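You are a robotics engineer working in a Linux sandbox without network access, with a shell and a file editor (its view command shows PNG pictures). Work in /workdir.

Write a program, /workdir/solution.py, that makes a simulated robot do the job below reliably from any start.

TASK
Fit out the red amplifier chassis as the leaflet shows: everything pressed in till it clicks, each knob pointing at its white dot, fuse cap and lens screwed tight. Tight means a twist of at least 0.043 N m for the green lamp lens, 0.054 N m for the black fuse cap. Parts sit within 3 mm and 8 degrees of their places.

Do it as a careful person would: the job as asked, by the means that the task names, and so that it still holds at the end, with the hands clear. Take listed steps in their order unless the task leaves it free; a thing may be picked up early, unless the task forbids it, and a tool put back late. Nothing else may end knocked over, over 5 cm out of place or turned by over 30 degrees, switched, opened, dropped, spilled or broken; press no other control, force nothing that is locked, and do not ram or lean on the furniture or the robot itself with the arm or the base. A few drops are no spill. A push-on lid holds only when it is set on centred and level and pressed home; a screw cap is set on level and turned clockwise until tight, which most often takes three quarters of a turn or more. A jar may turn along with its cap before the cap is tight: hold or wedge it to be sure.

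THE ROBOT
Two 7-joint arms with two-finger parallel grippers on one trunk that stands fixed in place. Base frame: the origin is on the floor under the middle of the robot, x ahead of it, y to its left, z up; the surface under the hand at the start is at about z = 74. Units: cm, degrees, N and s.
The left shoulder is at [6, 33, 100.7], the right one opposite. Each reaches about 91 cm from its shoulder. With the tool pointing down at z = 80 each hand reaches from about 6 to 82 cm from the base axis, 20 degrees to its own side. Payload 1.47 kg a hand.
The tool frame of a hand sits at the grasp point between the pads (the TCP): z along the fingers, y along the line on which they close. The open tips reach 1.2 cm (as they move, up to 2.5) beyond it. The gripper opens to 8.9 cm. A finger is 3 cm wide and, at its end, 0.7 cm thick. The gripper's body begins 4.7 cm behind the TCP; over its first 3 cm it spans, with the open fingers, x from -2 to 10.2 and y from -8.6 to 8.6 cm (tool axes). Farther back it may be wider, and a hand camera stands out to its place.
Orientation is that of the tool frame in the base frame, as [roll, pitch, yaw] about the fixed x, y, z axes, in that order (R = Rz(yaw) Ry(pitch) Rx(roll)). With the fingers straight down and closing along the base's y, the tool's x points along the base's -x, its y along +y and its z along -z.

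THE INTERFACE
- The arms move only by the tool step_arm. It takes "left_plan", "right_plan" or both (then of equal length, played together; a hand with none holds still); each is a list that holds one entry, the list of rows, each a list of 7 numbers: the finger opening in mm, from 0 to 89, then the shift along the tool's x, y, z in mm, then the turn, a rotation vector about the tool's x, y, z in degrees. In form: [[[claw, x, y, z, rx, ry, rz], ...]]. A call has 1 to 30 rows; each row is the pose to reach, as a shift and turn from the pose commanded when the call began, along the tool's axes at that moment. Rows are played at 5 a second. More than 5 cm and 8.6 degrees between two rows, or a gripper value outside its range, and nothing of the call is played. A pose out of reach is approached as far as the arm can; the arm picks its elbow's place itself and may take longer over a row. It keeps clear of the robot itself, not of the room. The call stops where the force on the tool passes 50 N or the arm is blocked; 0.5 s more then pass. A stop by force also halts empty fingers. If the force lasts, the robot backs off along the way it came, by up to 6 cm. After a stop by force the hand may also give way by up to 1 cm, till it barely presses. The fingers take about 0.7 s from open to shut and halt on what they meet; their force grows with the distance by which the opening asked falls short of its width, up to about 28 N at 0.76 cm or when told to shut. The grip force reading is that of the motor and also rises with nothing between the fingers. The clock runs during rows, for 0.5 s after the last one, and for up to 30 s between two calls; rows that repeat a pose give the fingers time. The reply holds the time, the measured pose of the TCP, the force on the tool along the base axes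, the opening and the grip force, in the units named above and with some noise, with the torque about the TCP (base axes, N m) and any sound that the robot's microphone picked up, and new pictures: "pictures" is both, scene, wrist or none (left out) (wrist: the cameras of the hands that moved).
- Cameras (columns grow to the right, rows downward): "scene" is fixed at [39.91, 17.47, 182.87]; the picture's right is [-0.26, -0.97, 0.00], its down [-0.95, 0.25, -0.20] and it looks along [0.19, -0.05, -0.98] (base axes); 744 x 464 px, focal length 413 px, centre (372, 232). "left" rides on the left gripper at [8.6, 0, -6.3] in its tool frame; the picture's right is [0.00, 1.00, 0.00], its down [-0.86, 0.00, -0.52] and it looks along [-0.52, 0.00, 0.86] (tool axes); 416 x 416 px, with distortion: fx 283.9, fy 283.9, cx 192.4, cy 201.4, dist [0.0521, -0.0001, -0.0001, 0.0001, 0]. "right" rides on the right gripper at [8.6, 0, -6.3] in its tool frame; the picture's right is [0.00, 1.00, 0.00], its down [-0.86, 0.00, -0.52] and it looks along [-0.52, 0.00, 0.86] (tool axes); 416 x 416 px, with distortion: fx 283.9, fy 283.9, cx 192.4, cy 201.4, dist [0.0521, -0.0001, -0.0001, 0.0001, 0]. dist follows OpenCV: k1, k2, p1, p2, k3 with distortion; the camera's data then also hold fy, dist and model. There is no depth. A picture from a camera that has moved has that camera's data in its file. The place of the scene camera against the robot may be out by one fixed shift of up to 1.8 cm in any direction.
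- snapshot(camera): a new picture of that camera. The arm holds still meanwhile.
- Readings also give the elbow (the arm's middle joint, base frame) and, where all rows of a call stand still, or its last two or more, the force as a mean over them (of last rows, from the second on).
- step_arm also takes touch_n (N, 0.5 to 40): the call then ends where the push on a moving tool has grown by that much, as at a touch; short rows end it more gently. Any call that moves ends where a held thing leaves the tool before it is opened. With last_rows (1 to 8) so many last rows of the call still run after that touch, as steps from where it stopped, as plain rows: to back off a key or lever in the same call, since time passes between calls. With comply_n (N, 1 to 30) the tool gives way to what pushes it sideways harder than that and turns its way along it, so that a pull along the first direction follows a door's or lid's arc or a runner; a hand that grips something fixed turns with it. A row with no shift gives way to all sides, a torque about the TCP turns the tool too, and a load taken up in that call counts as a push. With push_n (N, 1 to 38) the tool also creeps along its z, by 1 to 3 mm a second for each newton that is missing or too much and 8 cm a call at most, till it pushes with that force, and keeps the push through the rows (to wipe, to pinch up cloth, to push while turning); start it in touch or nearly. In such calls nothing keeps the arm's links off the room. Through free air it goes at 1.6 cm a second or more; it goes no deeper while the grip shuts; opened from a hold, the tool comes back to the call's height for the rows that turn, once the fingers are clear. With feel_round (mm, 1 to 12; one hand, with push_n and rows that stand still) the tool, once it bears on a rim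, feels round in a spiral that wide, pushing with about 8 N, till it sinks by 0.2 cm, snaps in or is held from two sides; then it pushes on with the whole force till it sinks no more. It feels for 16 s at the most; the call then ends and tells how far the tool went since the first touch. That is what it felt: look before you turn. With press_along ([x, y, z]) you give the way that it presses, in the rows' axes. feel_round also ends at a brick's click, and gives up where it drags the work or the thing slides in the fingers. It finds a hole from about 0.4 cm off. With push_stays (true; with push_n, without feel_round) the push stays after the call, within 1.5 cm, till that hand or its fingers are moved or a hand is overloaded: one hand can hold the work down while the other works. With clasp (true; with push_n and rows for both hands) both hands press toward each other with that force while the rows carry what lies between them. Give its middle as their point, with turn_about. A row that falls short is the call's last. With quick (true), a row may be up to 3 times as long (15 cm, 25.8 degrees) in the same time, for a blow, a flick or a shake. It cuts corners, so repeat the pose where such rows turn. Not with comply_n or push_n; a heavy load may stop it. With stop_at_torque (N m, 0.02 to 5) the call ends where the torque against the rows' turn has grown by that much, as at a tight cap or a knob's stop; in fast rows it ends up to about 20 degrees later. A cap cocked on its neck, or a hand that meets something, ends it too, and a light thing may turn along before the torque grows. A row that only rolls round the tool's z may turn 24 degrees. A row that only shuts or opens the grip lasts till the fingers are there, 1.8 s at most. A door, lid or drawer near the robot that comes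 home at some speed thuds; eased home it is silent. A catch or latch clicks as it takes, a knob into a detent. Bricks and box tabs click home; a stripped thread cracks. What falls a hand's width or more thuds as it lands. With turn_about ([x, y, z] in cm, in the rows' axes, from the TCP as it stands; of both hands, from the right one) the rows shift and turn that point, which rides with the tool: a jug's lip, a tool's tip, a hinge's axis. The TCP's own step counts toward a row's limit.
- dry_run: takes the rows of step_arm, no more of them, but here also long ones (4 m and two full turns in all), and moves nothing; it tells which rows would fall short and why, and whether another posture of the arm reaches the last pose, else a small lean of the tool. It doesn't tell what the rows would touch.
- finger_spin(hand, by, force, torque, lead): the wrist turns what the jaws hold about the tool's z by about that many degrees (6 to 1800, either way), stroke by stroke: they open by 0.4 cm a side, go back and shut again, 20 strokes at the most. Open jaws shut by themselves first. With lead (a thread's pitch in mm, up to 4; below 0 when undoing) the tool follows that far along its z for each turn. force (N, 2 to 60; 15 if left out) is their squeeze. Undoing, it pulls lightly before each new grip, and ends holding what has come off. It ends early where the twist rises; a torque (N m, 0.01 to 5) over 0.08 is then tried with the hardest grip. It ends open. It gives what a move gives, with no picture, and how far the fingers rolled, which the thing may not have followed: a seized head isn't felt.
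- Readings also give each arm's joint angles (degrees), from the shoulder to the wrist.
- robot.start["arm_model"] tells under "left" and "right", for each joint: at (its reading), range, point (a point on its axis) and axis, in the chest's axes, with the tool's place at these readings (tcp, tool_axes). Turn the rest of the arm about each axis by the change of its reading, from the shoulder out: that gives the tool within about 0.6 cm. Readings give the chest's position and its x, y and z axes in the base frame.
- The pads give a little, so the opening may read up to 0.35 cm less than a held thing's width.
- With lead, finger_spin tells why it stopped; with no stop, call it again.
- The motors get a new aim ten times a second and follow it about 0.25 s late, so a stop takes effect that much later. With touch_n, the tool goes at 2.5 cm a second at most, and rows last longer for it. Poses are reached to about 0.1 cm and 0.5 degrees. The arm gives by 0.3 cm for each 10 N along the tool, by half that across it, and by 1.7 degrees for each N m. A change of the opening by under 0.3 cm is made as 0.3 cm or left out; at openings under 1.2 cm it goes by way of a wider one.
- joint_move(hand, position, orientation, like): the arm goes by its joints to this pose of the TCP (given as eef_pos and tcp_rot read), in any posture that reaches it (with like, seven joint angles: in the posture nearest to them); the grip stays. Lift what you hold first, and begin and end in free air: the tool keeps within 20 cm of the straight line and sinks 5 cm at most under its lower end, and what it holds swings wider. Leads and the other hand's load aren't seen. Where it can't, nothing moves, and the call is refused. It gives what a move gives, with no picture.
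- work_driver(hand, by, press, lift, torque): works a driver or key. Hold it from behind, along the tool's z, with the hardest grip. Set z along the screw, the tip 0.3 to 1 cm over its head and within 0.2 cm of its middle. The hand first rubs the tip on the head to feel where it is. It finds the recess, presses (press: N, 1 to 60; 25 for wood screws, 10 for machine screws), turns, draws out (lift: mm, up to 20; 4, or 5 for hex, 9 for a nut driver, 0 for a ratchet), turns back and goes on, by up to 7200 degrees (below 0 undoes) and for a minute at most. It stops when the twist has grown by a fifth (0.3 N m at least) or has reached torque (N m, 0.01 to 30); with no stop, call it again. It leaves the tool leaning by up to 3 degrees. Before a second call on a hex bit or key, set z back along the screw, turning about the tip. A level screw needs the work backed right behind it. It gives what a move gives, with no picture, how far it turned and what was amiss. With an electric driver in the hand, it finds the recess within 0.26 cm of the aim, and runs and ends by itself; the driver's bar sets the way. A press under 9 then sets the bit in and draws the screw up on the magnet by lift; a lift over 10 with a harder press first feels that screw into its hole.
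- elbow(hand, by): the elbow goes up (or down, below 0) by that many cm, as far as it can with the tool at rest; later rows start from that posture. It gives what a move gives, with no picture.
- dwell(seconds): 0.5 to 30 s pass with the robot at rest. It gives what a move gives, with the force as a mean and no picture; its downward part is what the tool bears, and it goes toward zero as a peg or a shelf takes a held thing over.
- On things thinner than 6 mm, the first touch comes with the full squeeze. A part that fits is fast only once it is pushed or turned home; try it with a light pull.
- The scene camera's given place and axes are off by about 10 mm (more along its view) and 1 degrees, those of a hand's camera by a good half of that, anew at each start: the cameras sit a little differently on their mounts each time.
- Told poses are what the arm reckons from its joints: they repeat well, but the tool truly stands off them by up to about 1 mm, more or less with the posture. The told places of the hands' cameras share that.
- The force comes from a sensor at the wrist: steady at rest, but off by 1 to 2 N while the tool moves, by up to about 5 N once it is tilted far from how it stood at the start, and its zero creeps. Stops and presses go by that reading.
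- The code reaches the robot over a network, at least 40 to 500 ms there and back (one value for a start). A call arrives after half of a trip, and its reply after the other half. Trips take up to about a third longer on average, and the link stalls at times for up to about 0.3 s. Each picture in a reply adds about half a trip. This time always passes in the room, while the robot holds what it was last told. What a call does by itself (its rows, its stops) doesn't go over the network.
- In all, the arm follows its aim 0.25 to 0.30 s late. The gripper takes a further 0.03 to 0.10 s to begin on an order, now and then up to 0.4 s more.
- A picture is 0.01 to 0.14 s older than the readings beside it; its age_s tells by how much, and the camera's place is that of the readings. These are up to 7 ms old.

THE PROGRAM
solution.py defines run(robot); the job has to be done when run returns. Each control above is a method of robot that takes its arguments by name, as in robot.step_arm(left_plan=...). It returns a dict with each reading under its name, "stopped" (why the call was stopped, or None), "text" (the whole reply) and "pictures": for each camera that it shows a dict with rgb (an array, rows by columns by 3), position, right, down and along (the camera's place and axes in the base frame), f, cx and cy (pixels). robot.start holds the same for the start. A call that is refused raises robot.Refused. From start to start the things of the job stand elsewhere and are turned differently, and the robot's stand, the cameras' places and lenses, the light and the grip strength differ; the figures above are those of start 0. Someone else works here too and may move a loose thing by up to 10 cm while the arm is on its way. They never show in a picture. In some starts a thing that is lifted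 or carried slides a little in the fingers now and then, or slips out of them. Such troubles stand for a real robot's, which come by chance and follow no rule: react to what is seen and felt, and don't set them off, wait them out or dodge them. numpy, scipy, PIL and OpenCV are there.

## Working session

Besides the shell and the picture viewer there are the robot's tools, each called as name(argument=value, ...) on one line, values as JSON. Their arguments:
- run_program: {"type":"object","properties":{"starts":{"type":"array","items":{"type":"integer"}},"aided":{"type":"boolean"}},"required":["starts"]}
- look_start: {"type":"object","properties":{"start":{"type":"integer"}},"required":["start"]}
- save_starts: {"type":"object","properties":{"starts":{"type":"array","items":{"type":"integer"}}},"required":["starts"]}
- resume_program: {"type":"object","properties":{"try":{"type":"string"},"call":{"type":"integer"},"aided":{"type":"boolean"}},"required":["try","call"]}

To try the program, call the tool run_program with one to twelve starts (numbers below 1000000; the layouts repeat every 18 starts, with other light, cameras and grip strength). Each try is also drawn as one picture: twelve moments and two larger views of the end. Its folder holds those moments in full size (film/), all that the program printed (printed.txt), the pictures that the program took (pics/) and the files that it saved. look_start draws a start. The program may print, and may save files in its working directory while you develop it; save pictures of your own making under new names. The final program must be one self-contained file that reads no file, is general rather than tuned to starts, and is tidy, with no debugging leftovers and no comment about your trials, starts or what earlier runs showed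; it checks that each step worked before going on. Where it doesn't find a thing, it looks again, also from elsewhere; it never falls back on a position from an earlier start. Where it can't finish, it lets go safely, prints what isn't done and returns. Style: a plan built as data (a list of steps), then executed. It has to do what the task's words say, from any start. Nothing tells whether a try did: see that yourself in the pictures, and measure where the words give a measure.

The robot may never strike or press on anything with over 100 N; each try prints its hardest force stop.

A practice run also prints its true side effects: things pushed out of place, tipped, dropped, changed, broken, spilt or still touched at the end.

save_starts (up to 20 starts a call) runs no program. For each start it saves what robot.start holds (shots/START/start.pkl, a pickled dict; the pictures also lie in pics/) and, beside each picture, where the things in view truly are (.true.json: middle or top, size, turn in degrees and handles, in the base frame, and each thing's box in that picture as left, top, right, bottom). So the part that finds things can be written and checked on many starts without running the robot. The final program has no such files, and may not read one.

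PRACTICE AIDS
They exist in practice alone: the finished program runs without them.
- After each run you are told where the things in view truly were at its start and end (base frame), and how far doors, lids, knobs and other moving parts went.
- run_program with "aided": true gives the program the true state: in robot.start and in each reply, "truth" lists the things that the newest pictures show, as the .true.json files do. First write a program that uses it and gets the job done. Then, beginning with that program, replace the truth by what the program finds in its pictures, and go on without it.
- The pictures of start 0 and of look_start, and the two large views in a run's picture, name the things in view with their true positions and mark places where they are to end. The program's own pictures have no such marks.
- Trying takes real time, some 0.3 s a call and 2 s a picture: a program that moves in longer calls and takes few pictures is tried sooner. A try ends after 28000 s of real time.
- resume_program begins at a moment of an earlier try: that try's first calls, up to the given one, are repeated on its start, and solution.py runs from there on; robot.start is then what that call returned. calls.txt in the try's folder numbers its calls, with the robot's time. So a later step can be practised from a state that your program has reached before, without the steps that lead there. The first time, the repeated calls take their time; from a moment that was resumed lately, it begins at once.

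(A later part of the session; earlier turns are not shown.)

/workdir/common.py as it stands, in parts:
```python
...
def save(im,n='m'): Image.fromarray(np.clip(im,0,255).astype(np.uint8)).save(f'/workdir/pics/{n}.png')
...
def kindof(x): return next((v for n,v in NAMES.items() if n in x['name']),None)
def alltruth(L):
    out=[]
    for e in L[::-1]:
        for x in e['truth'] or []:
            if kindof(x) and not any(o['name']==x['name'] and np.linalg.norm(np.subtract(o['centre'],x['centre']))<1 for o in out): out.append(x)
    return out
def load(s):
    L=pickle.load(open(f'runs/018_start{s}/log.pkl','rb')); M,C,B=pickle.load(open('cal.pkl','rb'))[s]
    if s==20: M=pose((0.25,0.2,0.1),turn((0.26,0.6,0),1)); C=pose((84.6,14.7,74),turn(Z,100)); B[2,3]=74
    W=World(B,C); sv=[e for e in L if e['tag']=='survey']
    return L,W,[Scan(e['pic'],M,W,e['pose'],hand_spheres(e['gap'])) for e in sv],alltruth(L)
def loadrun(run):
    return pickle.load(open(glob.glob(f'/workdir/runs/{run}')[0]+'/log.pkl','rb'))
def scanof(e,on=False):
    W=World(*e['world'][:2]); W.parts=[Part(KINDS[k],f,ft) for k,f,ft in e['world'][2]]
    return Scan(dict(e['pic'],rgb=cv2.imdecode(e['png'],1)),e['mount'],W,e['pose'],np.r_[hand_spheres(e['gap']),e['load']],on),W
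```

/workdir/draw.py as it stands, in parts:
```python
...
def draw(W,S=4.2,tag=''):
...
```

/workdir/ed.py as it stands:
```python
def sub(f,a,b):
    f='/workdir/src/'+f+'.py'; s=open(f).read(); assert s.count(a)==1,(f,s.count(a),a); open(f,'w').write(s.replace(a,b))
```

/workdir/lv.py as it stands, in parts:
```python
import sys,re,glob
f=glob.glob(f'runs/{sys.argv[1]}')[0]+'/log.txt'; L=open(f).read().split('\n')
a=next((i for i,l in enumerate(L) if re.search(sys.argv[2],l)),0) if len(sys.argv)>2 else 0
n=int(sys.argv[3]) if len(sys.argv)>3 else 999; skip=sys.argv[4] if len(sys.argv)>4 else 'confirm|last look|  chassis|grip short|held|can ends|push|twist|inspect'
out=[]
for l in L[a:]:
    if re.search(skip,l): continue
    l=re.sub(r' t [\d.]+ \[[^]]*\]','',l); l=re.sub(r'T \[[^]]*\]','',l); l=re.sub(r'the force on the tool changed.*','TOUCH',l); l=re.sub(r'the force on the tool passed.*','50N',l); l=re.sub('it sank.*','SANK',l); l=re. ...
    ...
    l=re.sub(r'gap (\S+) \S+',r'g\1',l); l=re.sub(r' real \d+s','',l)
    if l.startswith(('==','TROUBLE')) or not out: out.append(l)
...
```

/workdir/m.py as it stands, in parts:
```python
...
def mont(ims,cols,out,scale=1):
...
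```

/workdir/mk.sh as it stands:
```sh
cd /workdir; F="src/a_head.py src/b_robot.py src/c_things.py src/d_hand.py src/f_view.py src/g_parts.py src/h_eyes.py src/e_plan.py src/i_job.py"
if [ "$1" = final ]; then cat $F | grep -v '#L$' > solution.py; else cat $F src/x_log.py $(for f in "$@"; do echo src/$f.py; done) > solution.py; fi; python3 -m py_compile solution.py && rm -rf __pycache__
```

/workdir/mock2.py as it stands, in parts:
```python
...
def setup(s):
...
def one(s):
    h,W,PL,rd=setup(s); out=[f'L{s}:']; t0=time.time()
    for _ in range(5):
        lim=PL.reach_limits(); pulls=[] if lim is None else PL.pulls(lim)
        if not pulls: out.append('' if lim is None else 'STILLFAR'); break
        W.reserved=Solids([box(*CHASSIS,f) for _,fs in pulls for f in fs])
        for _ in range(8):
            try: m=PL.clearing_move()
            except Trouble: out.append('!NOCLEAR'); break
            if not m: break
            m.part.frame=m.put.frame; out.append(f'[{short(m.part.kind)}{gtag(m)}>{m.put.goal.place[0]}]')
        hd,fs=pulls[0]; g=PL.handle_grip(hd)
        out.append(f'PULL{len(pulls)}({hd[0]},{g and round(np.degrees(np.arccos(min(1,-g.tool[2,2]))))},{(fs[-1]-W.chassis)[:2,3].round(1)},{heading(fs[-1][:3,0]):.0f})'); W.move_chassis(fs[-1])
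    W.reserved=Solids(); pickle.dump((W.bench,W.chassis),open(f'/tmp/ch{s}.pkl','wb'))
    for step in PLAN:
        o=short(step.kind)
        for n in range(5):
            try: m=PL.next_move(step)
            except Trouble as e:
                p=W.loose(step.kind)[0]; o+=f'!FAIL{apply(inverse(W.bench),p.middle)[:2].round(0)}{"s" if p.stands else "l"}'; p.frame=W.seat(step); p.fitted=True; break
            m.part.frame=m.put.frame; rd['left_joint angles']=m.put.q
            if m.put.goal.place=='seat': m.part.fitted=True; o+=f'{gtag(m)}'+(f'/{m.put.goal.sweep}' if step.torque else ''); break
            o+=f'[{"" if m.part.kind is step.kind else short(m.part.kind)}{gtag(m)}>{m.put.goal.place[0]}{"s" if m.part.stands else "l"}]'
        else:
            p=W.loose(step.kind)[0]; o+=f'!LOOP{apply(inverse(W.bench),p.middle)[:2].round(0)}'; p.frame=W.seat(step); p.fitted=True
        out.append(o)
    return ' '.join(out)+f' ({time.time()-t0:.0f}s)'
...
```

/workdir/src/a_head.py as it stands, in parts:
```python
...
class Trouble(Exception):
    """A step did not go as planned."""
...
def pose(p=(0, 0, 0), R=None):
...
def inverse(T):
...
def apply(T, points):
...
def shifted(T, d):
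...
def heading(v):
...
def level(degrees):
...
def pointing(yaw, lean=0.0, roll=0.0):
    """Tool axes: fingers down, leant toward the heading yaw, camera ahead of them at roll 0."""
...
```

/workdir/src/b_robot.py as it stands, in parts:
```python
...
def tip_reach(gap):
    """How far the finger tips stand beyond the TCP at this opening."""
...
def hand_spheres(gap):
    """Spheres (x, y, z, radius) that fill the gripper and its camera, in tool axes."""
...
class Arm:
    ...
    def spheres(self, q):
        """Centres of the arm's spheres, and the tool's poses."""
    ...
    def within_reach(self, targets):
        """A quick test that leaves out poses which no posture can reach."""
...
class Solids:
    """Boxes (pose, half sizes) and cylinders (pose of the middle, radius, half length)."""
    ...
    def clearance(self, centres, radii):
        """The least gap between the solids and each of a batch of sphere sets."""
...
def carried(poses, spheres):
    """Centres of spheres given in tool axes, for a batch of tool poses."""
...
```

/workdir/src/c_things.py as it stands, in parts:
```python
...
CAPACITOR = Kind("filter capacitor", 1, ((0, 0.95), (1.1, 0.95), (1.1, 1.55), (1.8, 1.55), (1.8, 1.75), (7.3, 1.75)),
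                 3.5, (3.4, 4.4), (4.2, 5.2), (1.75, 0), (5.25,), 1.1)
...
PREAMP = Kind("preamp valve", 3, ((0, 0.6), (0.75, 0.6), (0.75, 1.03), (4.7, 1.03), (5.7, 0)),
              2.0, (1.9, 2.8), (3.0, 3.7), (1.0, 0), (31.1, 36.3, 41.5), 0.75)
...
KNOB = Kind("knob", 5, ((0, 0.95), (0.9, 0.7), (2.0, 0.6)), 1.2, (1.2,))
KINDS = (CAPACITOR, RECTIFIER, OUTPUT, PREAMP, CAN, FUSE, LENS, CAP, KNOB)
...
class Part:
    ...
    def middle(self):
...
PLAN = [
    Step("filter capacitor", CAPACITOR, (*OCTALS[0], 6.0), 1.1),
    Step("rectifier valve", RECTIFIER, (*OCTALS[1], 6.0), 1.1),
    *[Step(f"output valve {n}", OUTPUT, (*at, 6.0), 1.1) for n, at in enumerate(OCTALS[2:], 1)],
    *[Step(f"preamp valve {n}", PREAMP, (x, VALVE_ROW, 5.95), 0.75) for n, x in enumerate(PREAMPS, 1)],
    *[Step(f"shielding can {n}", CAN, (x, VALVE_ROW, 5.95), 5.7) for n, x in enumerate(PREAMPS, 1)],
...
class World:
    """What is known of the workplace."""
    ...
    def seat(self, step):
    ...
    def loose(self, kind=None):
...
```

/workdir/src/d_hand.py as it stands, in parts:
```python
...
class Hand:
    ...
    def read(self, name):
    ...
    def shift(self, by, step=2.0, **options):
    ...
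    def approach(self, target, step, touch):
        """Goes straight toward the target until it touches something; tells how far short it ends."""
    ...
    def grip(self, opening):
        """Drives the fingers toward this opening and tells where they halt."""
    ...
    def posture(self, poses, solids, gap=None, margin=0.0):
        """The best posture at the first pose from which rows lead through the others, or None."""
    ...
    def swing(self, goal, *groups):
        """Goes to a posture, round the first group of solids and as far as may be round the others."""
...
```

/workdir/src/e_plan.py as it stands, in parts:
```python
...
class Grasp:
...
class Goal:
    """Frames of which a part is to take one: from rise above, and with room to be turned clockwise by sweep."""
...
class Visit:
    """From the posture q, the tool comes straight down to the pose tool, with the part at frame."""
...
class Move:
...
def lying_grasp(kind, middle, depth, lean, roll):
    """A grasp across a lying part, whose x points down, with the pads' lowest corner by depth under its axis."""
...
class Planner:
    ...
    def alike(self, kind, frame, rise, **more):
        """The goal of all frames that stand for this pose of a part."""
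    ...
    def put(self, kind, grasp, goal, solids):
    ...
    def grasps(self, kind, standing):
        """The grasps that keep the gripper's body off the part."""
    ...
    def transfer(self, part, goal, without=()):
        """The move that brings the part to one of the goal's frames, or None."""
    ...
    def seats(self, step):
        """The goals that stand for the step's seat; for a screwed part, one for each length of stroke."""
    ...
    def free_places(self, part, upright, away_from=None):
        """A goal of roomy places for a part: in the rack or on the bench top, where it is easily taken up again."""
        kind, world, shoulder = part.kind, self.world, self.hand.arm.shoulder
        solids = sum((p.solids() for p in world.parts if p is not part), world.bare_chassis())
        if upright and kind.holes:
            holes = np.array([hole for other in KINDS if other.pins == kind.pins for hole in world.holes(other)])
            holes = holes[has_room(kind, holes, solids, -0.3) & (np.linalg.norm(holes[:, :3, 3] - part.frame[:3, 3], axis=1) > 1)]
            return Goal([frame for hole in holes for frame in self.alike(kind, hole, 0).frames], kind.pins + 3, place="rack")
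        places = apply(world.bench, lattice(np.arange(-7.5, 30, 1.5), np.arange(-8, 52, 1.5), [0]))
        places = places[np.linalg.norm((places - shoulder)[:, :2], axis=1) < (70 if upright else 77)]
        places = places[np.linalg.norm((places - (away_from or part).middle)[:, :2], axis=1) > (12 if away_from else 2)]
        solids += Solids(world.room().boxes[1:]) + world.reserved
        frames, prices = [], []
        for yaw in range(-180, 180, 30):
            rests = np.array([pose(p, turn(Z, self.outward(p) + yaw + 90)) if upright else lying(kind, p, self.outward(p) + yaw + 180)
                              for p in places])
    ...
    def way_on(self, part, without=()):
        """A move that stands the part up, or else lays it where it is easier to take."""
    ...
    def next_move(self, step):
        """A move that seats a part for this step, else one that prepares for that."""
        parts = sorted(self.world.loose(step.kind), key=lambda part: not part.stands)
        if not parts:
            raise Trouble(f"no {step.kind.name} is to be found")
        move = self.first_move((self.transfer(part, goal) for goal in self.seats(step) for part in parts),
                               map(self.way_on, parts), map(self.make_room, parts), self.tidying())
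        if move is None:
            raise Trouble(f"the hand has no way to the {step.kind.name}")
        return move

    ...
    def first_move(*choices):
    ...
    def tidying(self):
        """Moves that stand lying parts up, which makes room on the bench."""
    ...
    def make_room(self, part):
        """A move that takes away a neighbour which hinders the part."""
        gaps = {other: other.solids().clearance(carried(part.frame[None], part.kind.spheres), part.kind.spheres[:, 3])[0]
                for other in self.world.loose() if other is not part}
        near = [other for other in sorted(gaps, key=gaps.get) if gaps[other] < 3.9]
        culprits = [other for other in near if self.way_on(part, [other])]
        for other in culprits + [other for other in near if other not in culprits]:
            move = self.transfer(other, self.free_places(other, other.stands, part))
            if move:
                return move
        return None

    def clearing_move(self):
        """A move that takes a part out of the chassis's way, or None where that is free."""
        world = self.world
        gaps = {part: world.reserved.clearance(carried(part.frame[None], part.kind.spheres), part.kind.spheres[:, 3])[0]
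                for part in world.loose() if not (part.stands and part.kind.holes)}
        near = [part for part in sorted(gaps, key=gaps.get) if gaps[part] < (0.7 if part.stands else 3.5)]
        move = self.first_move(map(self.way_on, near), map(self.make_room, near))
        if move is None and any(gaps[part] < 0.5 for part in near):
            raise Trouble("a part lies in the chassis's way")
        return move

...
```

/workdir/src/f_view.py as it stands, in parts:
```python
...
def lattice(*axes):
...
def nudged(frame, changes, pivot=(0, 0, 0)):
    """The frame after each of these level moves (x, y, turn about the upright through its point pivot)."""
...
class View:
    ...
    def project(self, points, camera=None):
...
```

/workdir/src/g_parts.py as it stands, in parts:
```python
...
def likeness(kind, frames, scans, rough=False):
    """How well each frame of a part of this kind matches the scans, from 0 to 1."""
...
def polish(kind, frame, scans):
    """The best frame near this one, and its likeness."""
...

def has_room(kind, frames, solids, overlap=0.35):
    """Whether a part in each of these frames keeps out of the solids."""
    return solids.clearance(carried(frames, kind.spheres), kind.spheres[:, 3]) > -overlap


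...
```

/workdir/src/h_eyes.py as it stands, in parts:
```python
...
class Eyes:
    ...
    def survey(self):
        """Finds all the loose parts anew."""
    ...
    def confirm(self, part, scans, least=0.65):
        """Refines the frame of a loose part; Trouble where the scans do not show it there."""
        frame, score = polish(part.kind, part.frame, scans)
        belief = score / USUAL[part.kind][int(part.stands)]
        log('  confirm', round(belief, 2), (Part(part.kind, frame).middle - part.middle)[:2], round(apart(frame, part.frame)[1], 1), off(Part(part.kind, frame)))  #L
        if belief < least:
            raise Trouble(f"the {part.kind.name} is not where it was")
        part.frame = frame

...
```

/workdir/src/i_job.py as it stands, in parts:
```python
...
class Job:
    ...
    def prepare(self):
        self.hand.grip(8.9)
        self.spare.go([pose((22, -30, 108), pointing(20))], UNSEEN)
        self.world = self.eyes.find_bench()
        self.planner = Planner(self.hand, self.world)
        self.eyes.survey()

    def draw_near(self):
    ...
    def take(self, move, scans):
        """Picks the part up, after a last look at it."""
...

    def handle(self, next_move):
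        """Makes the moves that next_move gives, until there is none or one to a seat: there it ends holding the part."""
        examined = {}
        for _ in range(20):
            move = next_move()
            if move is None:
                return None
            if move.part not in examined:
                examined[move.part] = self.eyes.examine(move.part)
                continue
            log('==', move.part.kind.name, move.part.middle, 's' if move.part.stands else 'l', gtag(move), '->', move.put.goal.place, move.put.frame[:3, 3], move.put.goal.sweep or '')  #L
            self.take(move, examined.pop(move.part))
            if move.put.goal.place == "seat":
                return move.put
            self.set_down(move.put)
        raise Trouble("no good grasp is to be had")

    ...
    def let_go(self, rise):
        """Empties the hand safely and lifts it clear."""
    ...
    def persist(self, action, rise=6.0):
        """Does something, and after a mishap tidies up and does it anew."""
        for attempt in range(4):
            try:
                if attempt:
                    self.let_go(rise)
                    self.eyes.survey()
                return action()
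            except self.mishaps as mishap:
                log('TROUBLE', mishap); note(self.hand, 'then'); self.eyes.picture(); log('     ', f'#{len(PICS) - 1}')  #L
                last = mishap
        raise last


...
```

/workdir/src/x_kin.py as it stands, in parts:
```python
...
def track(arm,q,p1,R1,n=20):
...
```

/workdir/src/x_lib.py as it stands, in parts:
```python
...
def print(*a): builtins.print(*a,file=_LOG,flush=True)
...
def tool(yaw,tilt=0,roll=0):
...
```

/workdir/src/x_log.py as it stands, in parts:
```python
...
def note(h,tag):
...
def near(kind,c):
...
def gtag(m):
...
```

```bash
cd /workdir; cat > ov.py <<'E'
from common import *
# ov.py size run:idx:kind:x,y ...   crops with the estimated (yellow) outline and the true middle (red)
def crop(e,c,n=45,z=4):
    s,W=scanof(e); im=cv2.imdecode(e['png'],1); u,v=s.project(np.array([c]))[0]
    M=np.array([[z,0,z*(n-u)],[0,z,z*(n-v)]]); out=cv2.warpAffine(im,M,(2*n*z,2*n*z),flags=cv2.INTER_CUBIC)
    px=lambda p:tuple((M@np.r_[s.project(np.array([p]))[0],1]).round().astype(int).tolist())
    for p in W.parts:
        if np.linalg.norm(p.middle-c)<6:
            for zz in (0,p.kind.length): cv2.circle(out,px(apply(p.frame,(0,0,zz))),4 if zz==0 else 2,(255,255,0),-1)
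    for x in e['truth']:
        if kindof(x): cv2.circle(out,px(np.array(x['centre'])),2,(255,0,0),-1)
    return out
if __name__=='__main__':
    ims=[]
    for a in sys.argv[1:]:
        r,idx,c=a.split(':'); L=loadrun(r)
        for i in eval(f'[{idx}]'): ims.append(crop(L[i],np.array(eval(c),float),50,3))
    mont(ims,4,'/workdir/pics/m.png',1)
E
python3 - <<'E'
exec(open('/workdir/common.py').read())
for run,n in (('026_start2',66),('026_start15',77)):
    L=loadrun(run); e=L[n]; W=World(*e['world'][:2]); P=[Part(KINDS[k],f) for k,f,ft in e['world'][2] if KINDS[k] is PREAMP]
    print([(p.middle.round(1).tolist(),round(heading(p.frame[:3,2]))) for p in P])
    print([(x['centre'],x['yaw'],x['tilt']) for x in alltruth(L[:n+1]) if kindof(x) is PREAMP])
E
python3 ov.py 026_start15:76,77:49,47,75 026_start2:80,81:66.5,34,75
```

```text
[([56.0, 12.9, 75.0], -144), ([66.1, 34.7, 75.0], 71), ([62.6, 33.6, 77.7], 0)]
[([66.2, 35.1, 75.0], -19.0, 90), ([55.8, 12.8, 75.0], -55.0, 90), ([62.5, 33.5, 77.7], 179.0, 0), ([62.5, 33.4, 81.5], 179.0, 1), ([62.6, 28.3, 77.7], 174.0, 0), ([62.6, 28.2, 81.5], 174.0, 0), ([63.8, 39.8, 75.0], -116.0, 90)]
[([75.6, 38.9, 82.9], 0), ([75.5, 32.7, 82.9], 0), ([49.9, 47.4, 75.1], -162)]
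[([75.6, 32.7, 82.8], -135.0, 0), ([75.7, 38.9, 82.8], -163.0, 0), ([49.6, 48.0, 75.0], -71.0, 90), ([49.9, 47.4, 78.6], -72.0, 90), ([52.9, 50.2, 75.0], 72.0, 90), ([75.6, 32.7, 86.2], -135.0, 0), ([49.9, 5.4, 75.0], 58.0, 90), ([49.9, 5.4, 78.4], 57.0, 90), ([47.1, 50.8, 75.0], 103.0, 90), ([75.8, 38.9, 86.2], -163.0, 0), ([47.0, 38.9, 75.0], -92.0, 90)]
```

View /workdir/pics/m.png

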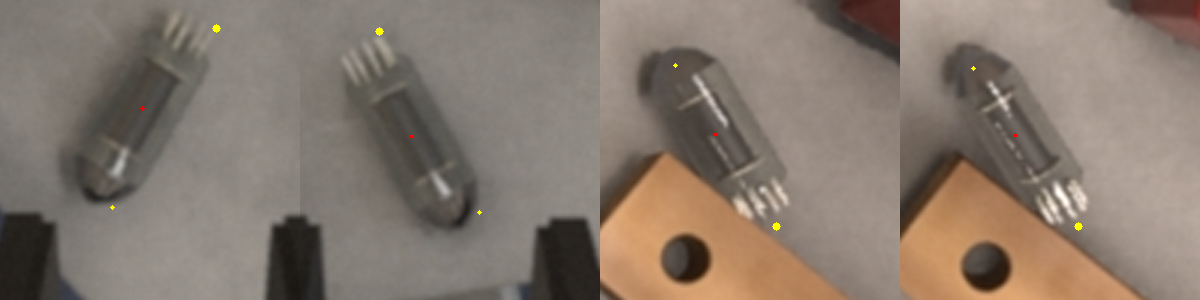

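```bash
cd /workdir; cat src/f_view.py | sed -n '/^def nudged/,/^def find_pattern/p'; python3 lv.py 026_start13 "== fuse" 4 | cut -c1-420;  python3 lv.py 026_start15 "TROUBLE the arm" 2 | cut -c1-420
```

```text
def nudged(frame, changes, pivot=(0, 0, 0)):
    """The frame after each of these level moves (x, y, turn about the upright through its point pivot)."""
    changes = np.atleast_2d(changes)
    centre = apply(frame, pivot)
    moves = np.tile(np.eye(4), (len(changes), 1, 1))
    moves[:, :3, :3] = Rotation.from_rotvec(np.outer(changes[:, 2], Z), degrees=True).as_matrix()
    moves[:, :3, 3] = centre - moves[:, :3, :3] @ centre + changes * (1, 1, 0)
    return moves @ frame


def settle(score, frame, shift, spin, rounds, pivot=(0, 0, 0)):
    """Climbs to the best frame nearby, on a grid that is halved in each round."""
    steps = np.arange(-2, 3)
    grid = lattice(steps * shift, steps * shift, steps * spin if spin else [0])
    for n in range(rounds):
        frames = nudged(frame, grid / 2 ** n, pivot)
        scores = score(frames)
        frame = frames[np.argmax(scores)]
    return frame, scores.max()


class View:
    """A picture of a hand's camera; mount is how that camera really sits against its told place."""

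    def __init__(self, picture, mount):
        self.told = pose(picture["position"], np.c_[picture["right"], picture["down"], picture["along"]])
        self.camera = self.told @ mount
        self.focal, self.bulge = picture["f"], picture["dist"][0]
        self.centre = np.array([picture["cx"], picture["cy"]])
        self.logs = np.log(np.asarray(picture["rgb"], np.float32) + 12)
        tint = self.logs - self.logs[..., 1:2]
        grey = (np.abs(tint).max(2) < 0.2) & (self.logs[..., 1] > 4.3)
        self.logs -= np.median(tint[grey], 0) if grey.sum() > 2000 else 0
        red, green, blue = np.moveaxis(blur(self.logs, 0.8), 2, 0)
        self.red = ramp(red - green, 0.45, 0.75) * ramp(green - blue, 0.55, 0.35)
        self.wood = ramp(red - blue, 0.15, 0.3) * ramp(red - green, 0.6, 0.45) * ramp(green - blue, 0.05, 0.15)
        soft = blur(self.logs[..., 1], 1.2)
        xx, xy, yy = (cv2.Sobel(soft, -1, a, 2 - a, scale=0.25) for a in (2, 1, 0))
        self.specks = np.tanh(np.maximum(-(xx + yy) / 2 - np.hypot((xx - yy) / 2, xy), 0) / 0.04)

    def project(self, points, camera=None):
        camera = (self.camera if camera is None else camera).astype(points.dtype)
        local = (points - camera[:3, 3]) @ camera[:3, :3]
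        flat = local[..., :2] / np.maximum(local[..., 2:], 1e-3)
        spread = np.minimum(flat[..., :1] ** 2 + flat[..., 1:] ** 2, 4)
        return np.clip(flat * (1 + self.bulge * spread) * self.focal + self.centre.astype(points.dtype), -3000, 3000)

    def read(self, image, frames, points):
        """The image's values at these points of each frame."""
        return sample(image, self.project(carried(frames, points)))

    def trace(self, pixels, height):
        """The points at this height that the pixels show."""
        flat = seen = (np.asarray(pixels, float) - self.centre) / self.focal
        for _ in range(3):
            flat = seen / (1 + self.bulge * (flat ** 2).sum(-1, keepdims=True))
        rays = np.c_[flat, np.ones(len(flat))] @ self.camera[:3, :3].T
        return self.camera[:3, 3] + rays * (height - self.camera[2, 3]) / np.minimum(rays[:, 2:], -0.01)


# ---------------------------------------------------------------- finding the chassis and the rack

def chassis_pattern():
    """Points of the chassis with their weights: plus where it is red, minus where it is not."""
    deck = lattice(np.linspace(-21.3, 21.3, 29), np.linspace(-9.3, 9.3, 13), [DECK])
    deck = deck[World(np.eye(4), np.eye(4)).bare_chassis().clearance(deck[:, None] + Z, np.zeros(1)) > 0.99]
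    around = np.r_[lattice((-22.7, 22.7), np.linspace(-9, 9, 13), [DECK]), lattice(np.linspace(-21, 21, 29), (-10.7, 10.7), [DECK])]
    posts = [ring(1.2, 6, 7.1) + (*at, 0) for at in OCTALS] + [ring(0.7, 6, 6.7) + (x, VALVE_ROW, 0) for x in PREAMPS]
    posts += [lattice(np.linspace(10, 17.4, 6), (6.5, 8), [11]), lattice(np.linspace(-5, 0.4, 6), (6.5, 8), [9.8])]
    groups = [(deck, 1.0), (around, -0.3), (np.concatenate(posts), -0.7)]
    return np.concatenate([np.c_[points, np.full(len(points), weight / len(points))] for points, weight in groups])


def rack_pattern():
    """Points of the rack with their weights: plus where it is wood, minus where it is not."""
    (left, start, _), (right, end, _) = RACK
    top = lattice((left + 0.4, right - 0.4), np.linspace(start + 0.4, end - 0.4, 30), [RACK_TOP])
    ends = lattice(np.linspace(-1.4, 1.4, 6), (start + 0.4, end - 0.4), [RACK_TOP])
    around = lattice((left - 0.7, right + 0.7), np.linspace(start, end, 20), [RACK_TOP])
    beyond = lattice(np.linspace(-1.4, 1.4, 6), (start - 0.7, end + 0.7), [RACK_TOP])
    holes = np.concatenate([ring(0.3, 4, RACK_TOP) + (0, y, 0) for kind in KINDS for y in kind.holes])
    groups = [(top, 0.85), (ends, 0.15), (around, -0.35), (beyond, -0.15), (holes, -0.5)]
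    return np.concatenate([np.c_[points, np.full(len(points), weight / len(points))] for points, weight in groups])


def find_pattern(view, image, pattern, height, yaws):
== fuse [52.52 1.91 75.69] s 0 -> seat [67.17 6.31 79.94]
TROUBLE the arm was stopped on its way | #105 | found 8 weakest [('lamp lens', 1.0, '#120 err '), ('fuse', .83, '#120 err [.1 -.09 .11]')]
== fuse [58.4 6.25 74.41] l 90 -> bench [60.02 52.99 74.41] | touch [.06 .04 .01] F0,0,0 g.6 TOUCH
== fuse [58.8 51.97 74.41] l 45 -> seat [67.17 6.31 79.94] | touch [-.06 .05 .12] F1,0,0 g.6 TOUCH | RESULT fuse #130 err [-.03 .01 .14] tilt 0 yaw 84
TROUBLE the arm was stopped on its way | #156 | found 4 weakest [('knob', 1.03, '#171 err [-.16 -.03 .08]'), ('knob', .95, '#171 err [-.11 -.03 .08]')]
== knob [51.15 15.92 75.08] s 0 -> seat [68.66 33.89 80.18] | touch [-.03 .04 .85] F0,0,0 g1.2 TOUCH | heard snap | RESULT knob 2 #177 err [-.06 -.01 .08] tilt 0 yaw -0
```

```bash
cd /workdir; python3 - <<'E'
from ed import sub
sub('g_parts','''def has_room(kind''','''def track(kind, frame, scans):
    """The best frame within about 2 cm of this one, and its likeness."""
    steps = np.arange(-2, 2.1, 0.4)
    spins = (0,) if kind is not KNOB and frame[2, 2] > 0.8 else np.arange(-24, 25, 8)
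    frames = nudged(frame, lattice(steps, steps, spins), (0, 0, kind.length / 2))
    rough = frames[np.argmax(likeness(kind, frames, scans, True))]
    return max(polish(kind, frame, scans), polish(kind, rough, scans), key=lambda match: match[1])


def has_room(kind''')
sub('h_eyes','''        frame, score = polish(part.kind, part.frame, scans)
        belief =''','''        frame, score = track(part.kind, part.frame, scans)
        belief =''')
sub('e_plan','''            holes = holes[has_room(kind, holes, solids, -0.3) & (np.linalg.norm(holes[:, :3, 3] - part.frame[:3, 3], axis=1) > 1)]
''','''            distances = np.linalg.norm((holes[:, :3, 3] - (away_from or part).middle)[:, :2], axis=1)
            holes = holes[has_room(kind, holes, solids, -0.3) & (distances > (8 if away_from else 1))]
''')
sub('e_plan','''                               map(self.way_on, parts), map(self.make_room, parts), self.tidying())''',
'''                               map(self.way_on, parts), map(self.make_room, parts), map(self.slide, parts), self.tidying())''')
sub('e_plan','''        move = self.first_move(map(self.way_on, near), map(self.make_room, near))''',
'''        move = self.first_move(map(self.way_on, near), map(self.make_room, near), map(self.slide, near))''')
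sub('e_plan','''        culprits = [other for other in near if self.way_on(part, [other])]
        for other in culprits + [other for other in near if other not in culprits]:
            move = self.transfer(other, self.free_places(other, other.stands, part))
            if move:
                return move
        return None
''','''        if not self.way_on(part, near):
            return None
        near.sort(key=lambda other: not self.way_on(part, [other]))
        return self.first_move(self.transfer(other, self.free_places(other, other.stands, part)) for other in near)

    def slide(self, part):
        """A move that draws a hemmed-in part into the open, under the tips of the fingers."""
        kind, solids = part.kind, self.world.solids([part])
        if part.stands and kind is not KNOB:
            return None
        frame, gap = self.alike(kind, part.frame, 0).frames[0], kind.width / 2
        hand, around = hand_spheres(gap), Solids(solids.boxes[1:], solids.cylinders)
        ways = np.array([level(angle) for angle in range(0, 360, 20)])
        paths = np.array([[shifted(frame, d * way) for d in np.linspace(0, 3.5, 8)] for way in ways])
        room = around.clearance(carried(paths.reshape(-1, 4, 4), kind.spheres), kind.spheres[:, 3]).reshape(len(ways), -1)
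        for k, roll in lattice(np.argsort(-room[:, -1]), (0, 180)).astype(int):
            if part.stands:
                hold = pose((0, 0, kind.length + tip_reach(gap)), pointing(90, 0, roll))
            else:
                hold = pose((-0.87 * kind.width / 2 - tip_reach(gap), 0, kind.middles[0]), pointing(0, 90, roll))
            tools, end = paths[k] @ hold, apply(inverse(self.world.bench), paths[k, -1, :3, 3])
            if (room[k].min() > min(room[k, 0] - 0.05, 0.3) and room[k, -1] > room[k, 0] + 0.5 and end[0] > -7
                    and solids.clearance(carried(tools, hand), hand[:, 3]).min() > 0):
                q = self.hand.posture([shifted(tools[0], 3 * Z), *tools[::2], tools[-1], shifted(tools[-1], 3 * Z)], solids, gap)
                if q is not None:
                    goal = Goal([], 3.0, place="slide")
                    return Move(part, Grasp(hold, gap), Visit(frame, tools[0], goal, gap, q), Visit(paths[k, -1], tools[-1], goal, gap, q))
        return None
''')
sub('i_job','''        self.planner = Planner(self.hand, self.world)
        self.eyes.survey()
''','''        self.planner = Planner(self.hand, self.world)
''')
sub('i_job','''                    self.let_go(rise)
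                    self.eyes.survey()
''','''                    self.let_go(rise)
                if attempt or not self.world.parts:
                    self.eyes.survey()
''')
sub('i_job','''            self.take(move, examined.pop(move.part))
''','''            scans = examined.pop(move.part)
            if move.put.goal.place == "slide":
                self.slide(move)
                continue
            self.take(move, scans)
''')
sub('i_job','''    def handle(self, next_move):''','''    def slide(self, move):
        """Draws a part over the bench top under the finger tips."""
        hand, pick = self.hand, move.pick
        hand.grip(pick.gap)
        hand.swing(pick.q, self.world.solids())
        hand.move(shifted(pick.tool, pick.goal.rise * Z))
        if not 0.1 < hand.approach(shifted(pick.tool, -0.6 * Z), 0.15, 3) < 1.1:
            raise Trouble(f"the fingers missed the {move.part.kind.name}")
        note(hand, f'slide {(hand.pose - pick.tool)[:3, 3]}')  #L
        hand.shift((move.put.tool - pick.tool)[:3, 3], 0.2, push_n=6)
        note(hand, f'slid {(hand.pose - move.put.tool)[:3, 3]}')  #L
        hand.shift(pick.goal.rise * Z, 0.5)
        move.part.frame = move.put.frame

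    def handle(self, next_move):''')
E
sed -i "s/m.put.goal.place\[0\]}/m.put.goal.place[:2]}/g" mock2.py; time OMP_NUM_THREADS=1 python3 mock2.py
```

```text
L0:  capa40 rec45 out12 out58 pre52t8 pre[45wt-16>bel]45 pre[Et8>bel]45 can52 can[90t-8>bes]8 can[90>bes]8 fuse0 lens18/60 cap40/60 knob0 knob0 knob0 knob0 knob0 (12s)
L1:  capa[120>bel]52t-8 rec45 out0 out0 pre38t-8 pre[90w>bel]52 pre[Et-8>bel]45 can38 can45t-8 can[90w>bel]45t8 fuse8 lens18/30 cap22/40 knob18 knob15 knob12 knob12 knob15 (13s)
L2: [out72wt-8>be] [pre90w>be] [pre45>ra] PULL2(-2.3,14,[-6.4  6.4],84) PULL1(13.7,0,[-2.4  2.5],89)  capa[120>bel][120>bel]72t25 rec8 out0 out45 pre8 pre45 pre45 can12 can[105>bes]8 can72t-8 fuse18 lens18/20 cap22/20 knob26 knob22 knob18 knob15 knob15 (19s)
L3:  capa50 rec8 out8 out[90>bel]45 pre64 pre45 pre[90w>bel]45 can45 can45 can[72wt-16>bel]45 fuse0 lens15/60 cap8/60 knob8 knob8 knob0 knob0 knob0 (11s)
L4:  capa72t-8 rec[72wt25>bel]45 out18 out12 pre45 pre[64wt16>bel]45 pre[can90>bes][can0>bes][135wt-25>bel]45 can8 can45 can45 fuse12 lens15/60 cap15/60 knob0 knob0 knob0 knob0 knob8 (16s)
L5:  capa18 rec[90t8>bel]45 out8 out64 pre64 pre52t8 pre[105>bel]45 can0 can[120>bel]52t-8 can[105>bel]45 fuse0 lens50/60 cap8/60 knob0 knob0 knob0 knob15 knob0 (12s)
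L6:  capa[90w>bel]45 rec30 out22 out15 pre8 pre64 pre[90>bel]45 can52 can45t8 can[90>bes]12 fuse15 lens15/60 cap18/60 knob0 knob0 knob0 knob0 knob0 (10s)
L7: [cap0>be] [capa45>ra] PULL1(-2.3,0,[-5.6  1.2],80)  capa0 rec8 out45 out72 pre38 pre[E>bel]45 pre[E>bel]45 can38 can[90w>bel]38 can[105t-8>bes]8 fuse18 lens18/30 cap22/40 knob26 knob22 knob18 knob15 knob15 (16s)
L8:  capa45t-16 rec30 out18 out12 pre64 pre[90>bel]45 pre[90wt16>bel]45 can8 can72 can52 fuse12 lens15/60 cap15/60 knob0 knob0 knob0 knob0 knob0 (11s)
L9:  capa26 rec[105>bel]52 out40 out26 pre64t8 pre[90wt16>bel]45 pre[90>bel]45 can12 can45t-8 can[Et-25>bel]45 fuse30 lens26/60 cap40/60 knob0 knob0 knob0 knob8 knob15 (11s)
L10:  capa52t25 rec40 out26 out[105t8>bel][90t8>bel]45 pre45 pre64 pre[105>bel]45 can45 can64t-8 can[90>bes]18 fuse15 lens15/60 cap18/60 knob0 knob0 knob0 knob8 knob8 (11s)
L11:  capa40 rec18 out12 out8 pre8 pre8 pre45t8 can45 can45t-16 can[90w>bel]45 fuse8 lens15/60 cap8/60 knob0 knob0 knob0 knob0 knob0 (8s)
L12:  capa64 rec72 out15 out12 pre15 pre45t-8 pre[90>bel]45 can52 can45 can[90wt-8>bel]45 fuse8 lens15/60 cap8/60 knob0 knob0 knob8 knob0 knob0 (10s)
L13:  capa45 rec45 out8 out[105>bel]45 pre52 pre45 pre[52wt-25>bel]45 can52t-8 can72 can[Et-33>bel]45 fuse0 lens15/60 cap8/60 knob0 knob0 knob0 knob0 knob0 (12s)
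L14:  capa[90t-16>bel]45 rec12 out8 out0 pre64 pre64 pre[105t-8>bel]45 can72t-33 can[90t-8>bes]0 can[90w>bel]45 fuse0 lens15/60 cap8/60 knob0 knob0 knob0 knob0 knob0 (14s)
L15:  capa[72t16>bel]45 rec12 out8 out8 pre72 pre[45wt-25>bel]45 pre[45wt16>bel]45 can8 can[105>bes]8 can[90w>bel]45 fuse0 lens15/60 cap40/60 knob0 knob0 knob0 knob0 knob0 (17s)
L16: [rec52>ra] [can72>be] [out58t16>ra] PULL1(-2.3,7,[-6.7  0.6],87)  capa64t-8 rec8 out0 out0 pre8 pre45 pre[E>bel]45 can12 can[72t16>bes]8 can72t8 fuse18 lens18/30 cap22/40 knob26 knob22 knob18 knob18 knob15 (16s)
L17:  capa22 rec45 out15 out12 pre8 pre45 pre[105t8>bel]45 can45 can[105t-16>bes]8 can[90>bes]8 fuse8 lens15/60 cap8/60 knob0 knob0 knob0 knob0 knob0 (11s)
L102: [preE>sl] [pre90>be] PULL2(-2.3,14,[-6.3  6.5],84) PULL1(13.7,0,[-2.4  1.9],89)  capa[120>bel][120>bel][120>bel][120>bel][120>bel]!LOOP[9. 1.] rec8 out0 out45 pre12 pre45 pre45 can12 can[90>bes]8 can[105>bes]8 fuse15 lens15/20 cap22/20 knob30 knob26 knob22 knob18 knob15 (27s)
real	2m18.154s
user	4m13.929s
sys	0m0.670s
```

```bash
cd /workdir; cat > w3.py <<'E'
from draw import *
h,W,PL,rd=setup(102); W.bench,W.chassis=pickle.load(open('/tmp/ch102.pkl','rb'))
ims=[]
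for n in range(3):
    ims.append(draw(W,tag=str(n))); m=PL.next_move(PLAN[0]); print(gtag(m),m.put.goal.place,apply(inverse(W.bench),m.put.frame[:3,3]).round(1),round(heading(m.put.frame[:3,2]))); m.part.frame=m.put.frame
p=W.loose(CAPACITOR)[0]; S=W.solids([p]); goal=PL.seats(PLAN[0])[0]
G=[g for g in PL.grasps(CAPACITOR,False) if g.firm]
ok=[g for g in G if PL.put(CAPACITOR,g,goal,S)]
print(len(G),len(ok),sorted({(round(np.degrees(np.arccos(-g.tool[2,2]))),int(np.sign(g.tool[1,1]))) for g in ok}))
print(W.seat(PLAN[0])[:3,3])
save(np.hstack(ims))
E
OMP_NUM_THREADS=1 python3 w3.py
```

```text
120 bench [5.4 1.1 1.8] -1
120 bench [ 4.2 -2.2  1.8] 27
120 bench [5.4 1.1 1.8] -1
88 54 [(30, -1), (30, 1), (38, -1), (38, 1), (45, -1), (45, 1), (52, -1), (52, 1), (58, -1), (58, 1), (64, -1), (64, 1), (72, -1), (72, 1)]
[69.08  6.71 80.04]
```

View /workdir/pics/m.png

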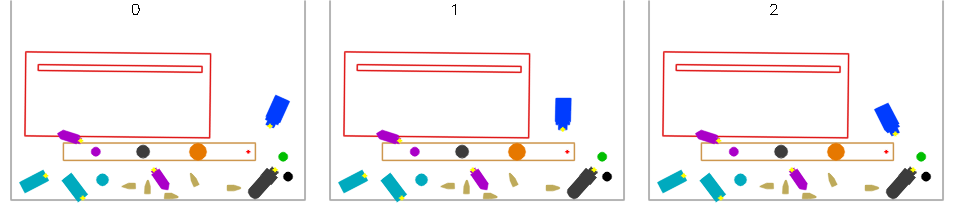

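```bash
cd /workdir; python3 - <<'E'
from ed import sub
sub('b_robot','''    def within_reach(self, targets):''','''    def within_reach(self, targets, spare=0.0):''')
sub('b_robot','''axial) < 64.6''','''axial) < 64.6 - spare''')
sub('e_plan','''                spheres = hand_spheres(kind.girth + 1.5)
                for lean in (38, 58):
                    tools = rests @ lying_grasp(kind, kind.middles[0], 0.5, lean, 0)
                    price += 1.5 * (solids.clearance(carried(tools, spheres), spheres[:, 3]) < 0.5)
''','''                spheres, open_to = hand_spheres(kind.girth + 1.2), []
                for lean in (38, 58, 90):
                    tools = rests @ lying_grasp(kind, kind.middles[0], 0.5, lean, 0)
                    open_to.append(self.hand.arm.within_reach(tools, 2.5) & (solids.clearance(carried(tools, spheres), spheres[:, 3]) > 0.3))
                price += np.select([open_to[0] & open_to[1], open_to[0] | open_to[1], open_to[2]], [0, 1.5, 5], np.inf)
            for before in self.left.get(part, ()):
                price[np.abs(rests - before).max((1, 2)) < 0.8] = np.inf
''')
sub('e_plan','''        self.hand, self.world = hand, world
''','''        self.hand, self.world = hand, world
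        self.left = {}          # for each part, the frames that it has been taken from
''')
sub('i_job','''            scans = examined.pop(move.part)
''','''            scans = examined.pop(move.part)
            self.planner.left.setdefault(move.part, []).append(move.part.frame)
''')
E
sed -i 's/m.part.frame=m.put.frame; rd/PL.left.setdefault(m.part,[]).append(m.part.frame); m.part.frame=m.put.frame; rd/' mock2.py
time OMP_NUM_THREADS=1 python3 mock2.py | cut -c1-330 | sed 's/ fuse.*(/ (/'
```

```text
L0:  capa40 rec45 out12 out58 pre52t8 pre[45wt-16>bel]45 pre[Et8>bel]45 can52 can[90t-8>bes]8 can[90>bes]8 (14s)
L1:  capa[120>bel]52t-8 rec45 out0 out0 pre38t-8 pre[90w>bel]38t-8 pre[Et-8>bel]45t-8 can38 can45t-8 can[90w>bel]45t8 (15s)
L2: [out72wt-8>be] [pre90w>be] [pre45>ra] PULL2(-2.3,14,[-6.4  6.4],84) PULL1(13.7,0,[-2.4  2.5],89)  capa[120>bel][can105>bes][90>bel][72w>bel]52 rec8 out0 out45 pre8 pre45 pre45 can12 can8 can72t-8 (24s)
L3:  capa50 rec8 out8 out[90>bel]45 pre64 pre45 pre[90w>bel]45 can45 can45 can[64wt-16>bel]45 (12s)
L4:  capa72t-8 rec[72wt25>bel]45 out18 out12 pre45 pre[64wt16>bel]45 pre[can90>bes][can0>bes][135wt-25>bel]45 can8 can45 can45 (18s)
L5:  capa18 rec[90t8>bel]45 out8 out64 pre64 pre52t8 pre[105>bel]45 can0 can[120>bel]52 can[105>bel]45 (15s)
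L6:  capa[90w>bel]45 rec30 out22 out15 pre8 pre64 pre[90>bel]45 can52 can45t8 can[90>bes]12 (10s)
L7: [cap0>be] [capa45>ra] PULL1(-2.3,0,[-5.6  1.2],80)  capa0 rec8 out45 out72 pre38 pre[E>bel]45 pre[E>bel]45 can38 can[90w>bel]38 can[105t-8>bes]8 (18s)
L8:  capa45t-16 rec30 out18 out12 pre64 pre[90>bel]45 pre[90wt16>bel]45 can8 can72 can52 (12s)
L9:  capa26 rec[105>bel]52 out40 out26 pre64t8 pre[90wt16>bel]45 pre[90>bel]45 can12 can45t-8 can[Et-25>bel]45 (12s)
L10:  capa52t25 rec40 out26 out[105t8>bel]58t8 pre45 pre64 pre[105>bel]45 can45 can64t-8 can[90>bes]18 (11s)
L11:  capa40 rec18 out12 out8 pre8 pre8 pre45t8 can45 can45t-16 can[90w>bel]45 (9s)
L12:  capa64 rec72 out15 out12 pre15 pre45t-8 pre[90>bel]45 can52 can45 can[90wt-8>bel]45 (11s)
L13:  capa45 rec45 out8 out[105>bel]45 pre52 pre45 pre[52wt-25>bel]45 can52t-8 can72 can[Et-33>bel]45 (14s)
L14:  capa[90t-16>bel]45 rec12 out8 out0 pre64 pre64 pre[105t-8>bel]45 can72t-33 can[90t-8>bes]0 can[90w>bel]45 (16s)
L15:  capa[72t16>bel]45 rec12 out8 out8 pre72 pre[45wt-25>bel]45 pre[45wt16>bel]45 can8 can[105>bes]8 can[90w>bel]45 (18s)
L16: [rec52>ra] [can72>be] [out58t16>ra] PULL1(-2.3,7,[-6.7  0.6],87)  capa64t-8 rec8 out0 out0 pre8 pre45 pre[E>bel]45 can12 can[72t16>bes]8 can72t8 (16s)
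L17:  capa22 rec45 out15 out12 pre8 pre45 pre[105t8>bel]45 can45 can[105t-16>bes]8 can[90>bes]8 (11s)
L102: [preE>sl] [pre90>be] PULL2(-2.3,14,[-6.3  6.5],84) PULL1(13.7,0,[-2.4  1.9],89)  capa[120>bel][can90>bes][pre45>ras][90>bel]72t-8 rec8 out0 out45 pre12 pre8 pre45 can12 can8 can[105>bes]8 (30s)
real	2m34.108s
user	4m44.797s
sys	0m0.702s
```

```bash
cd /workdir; sh mk.sh
```

```text
(no output)
```

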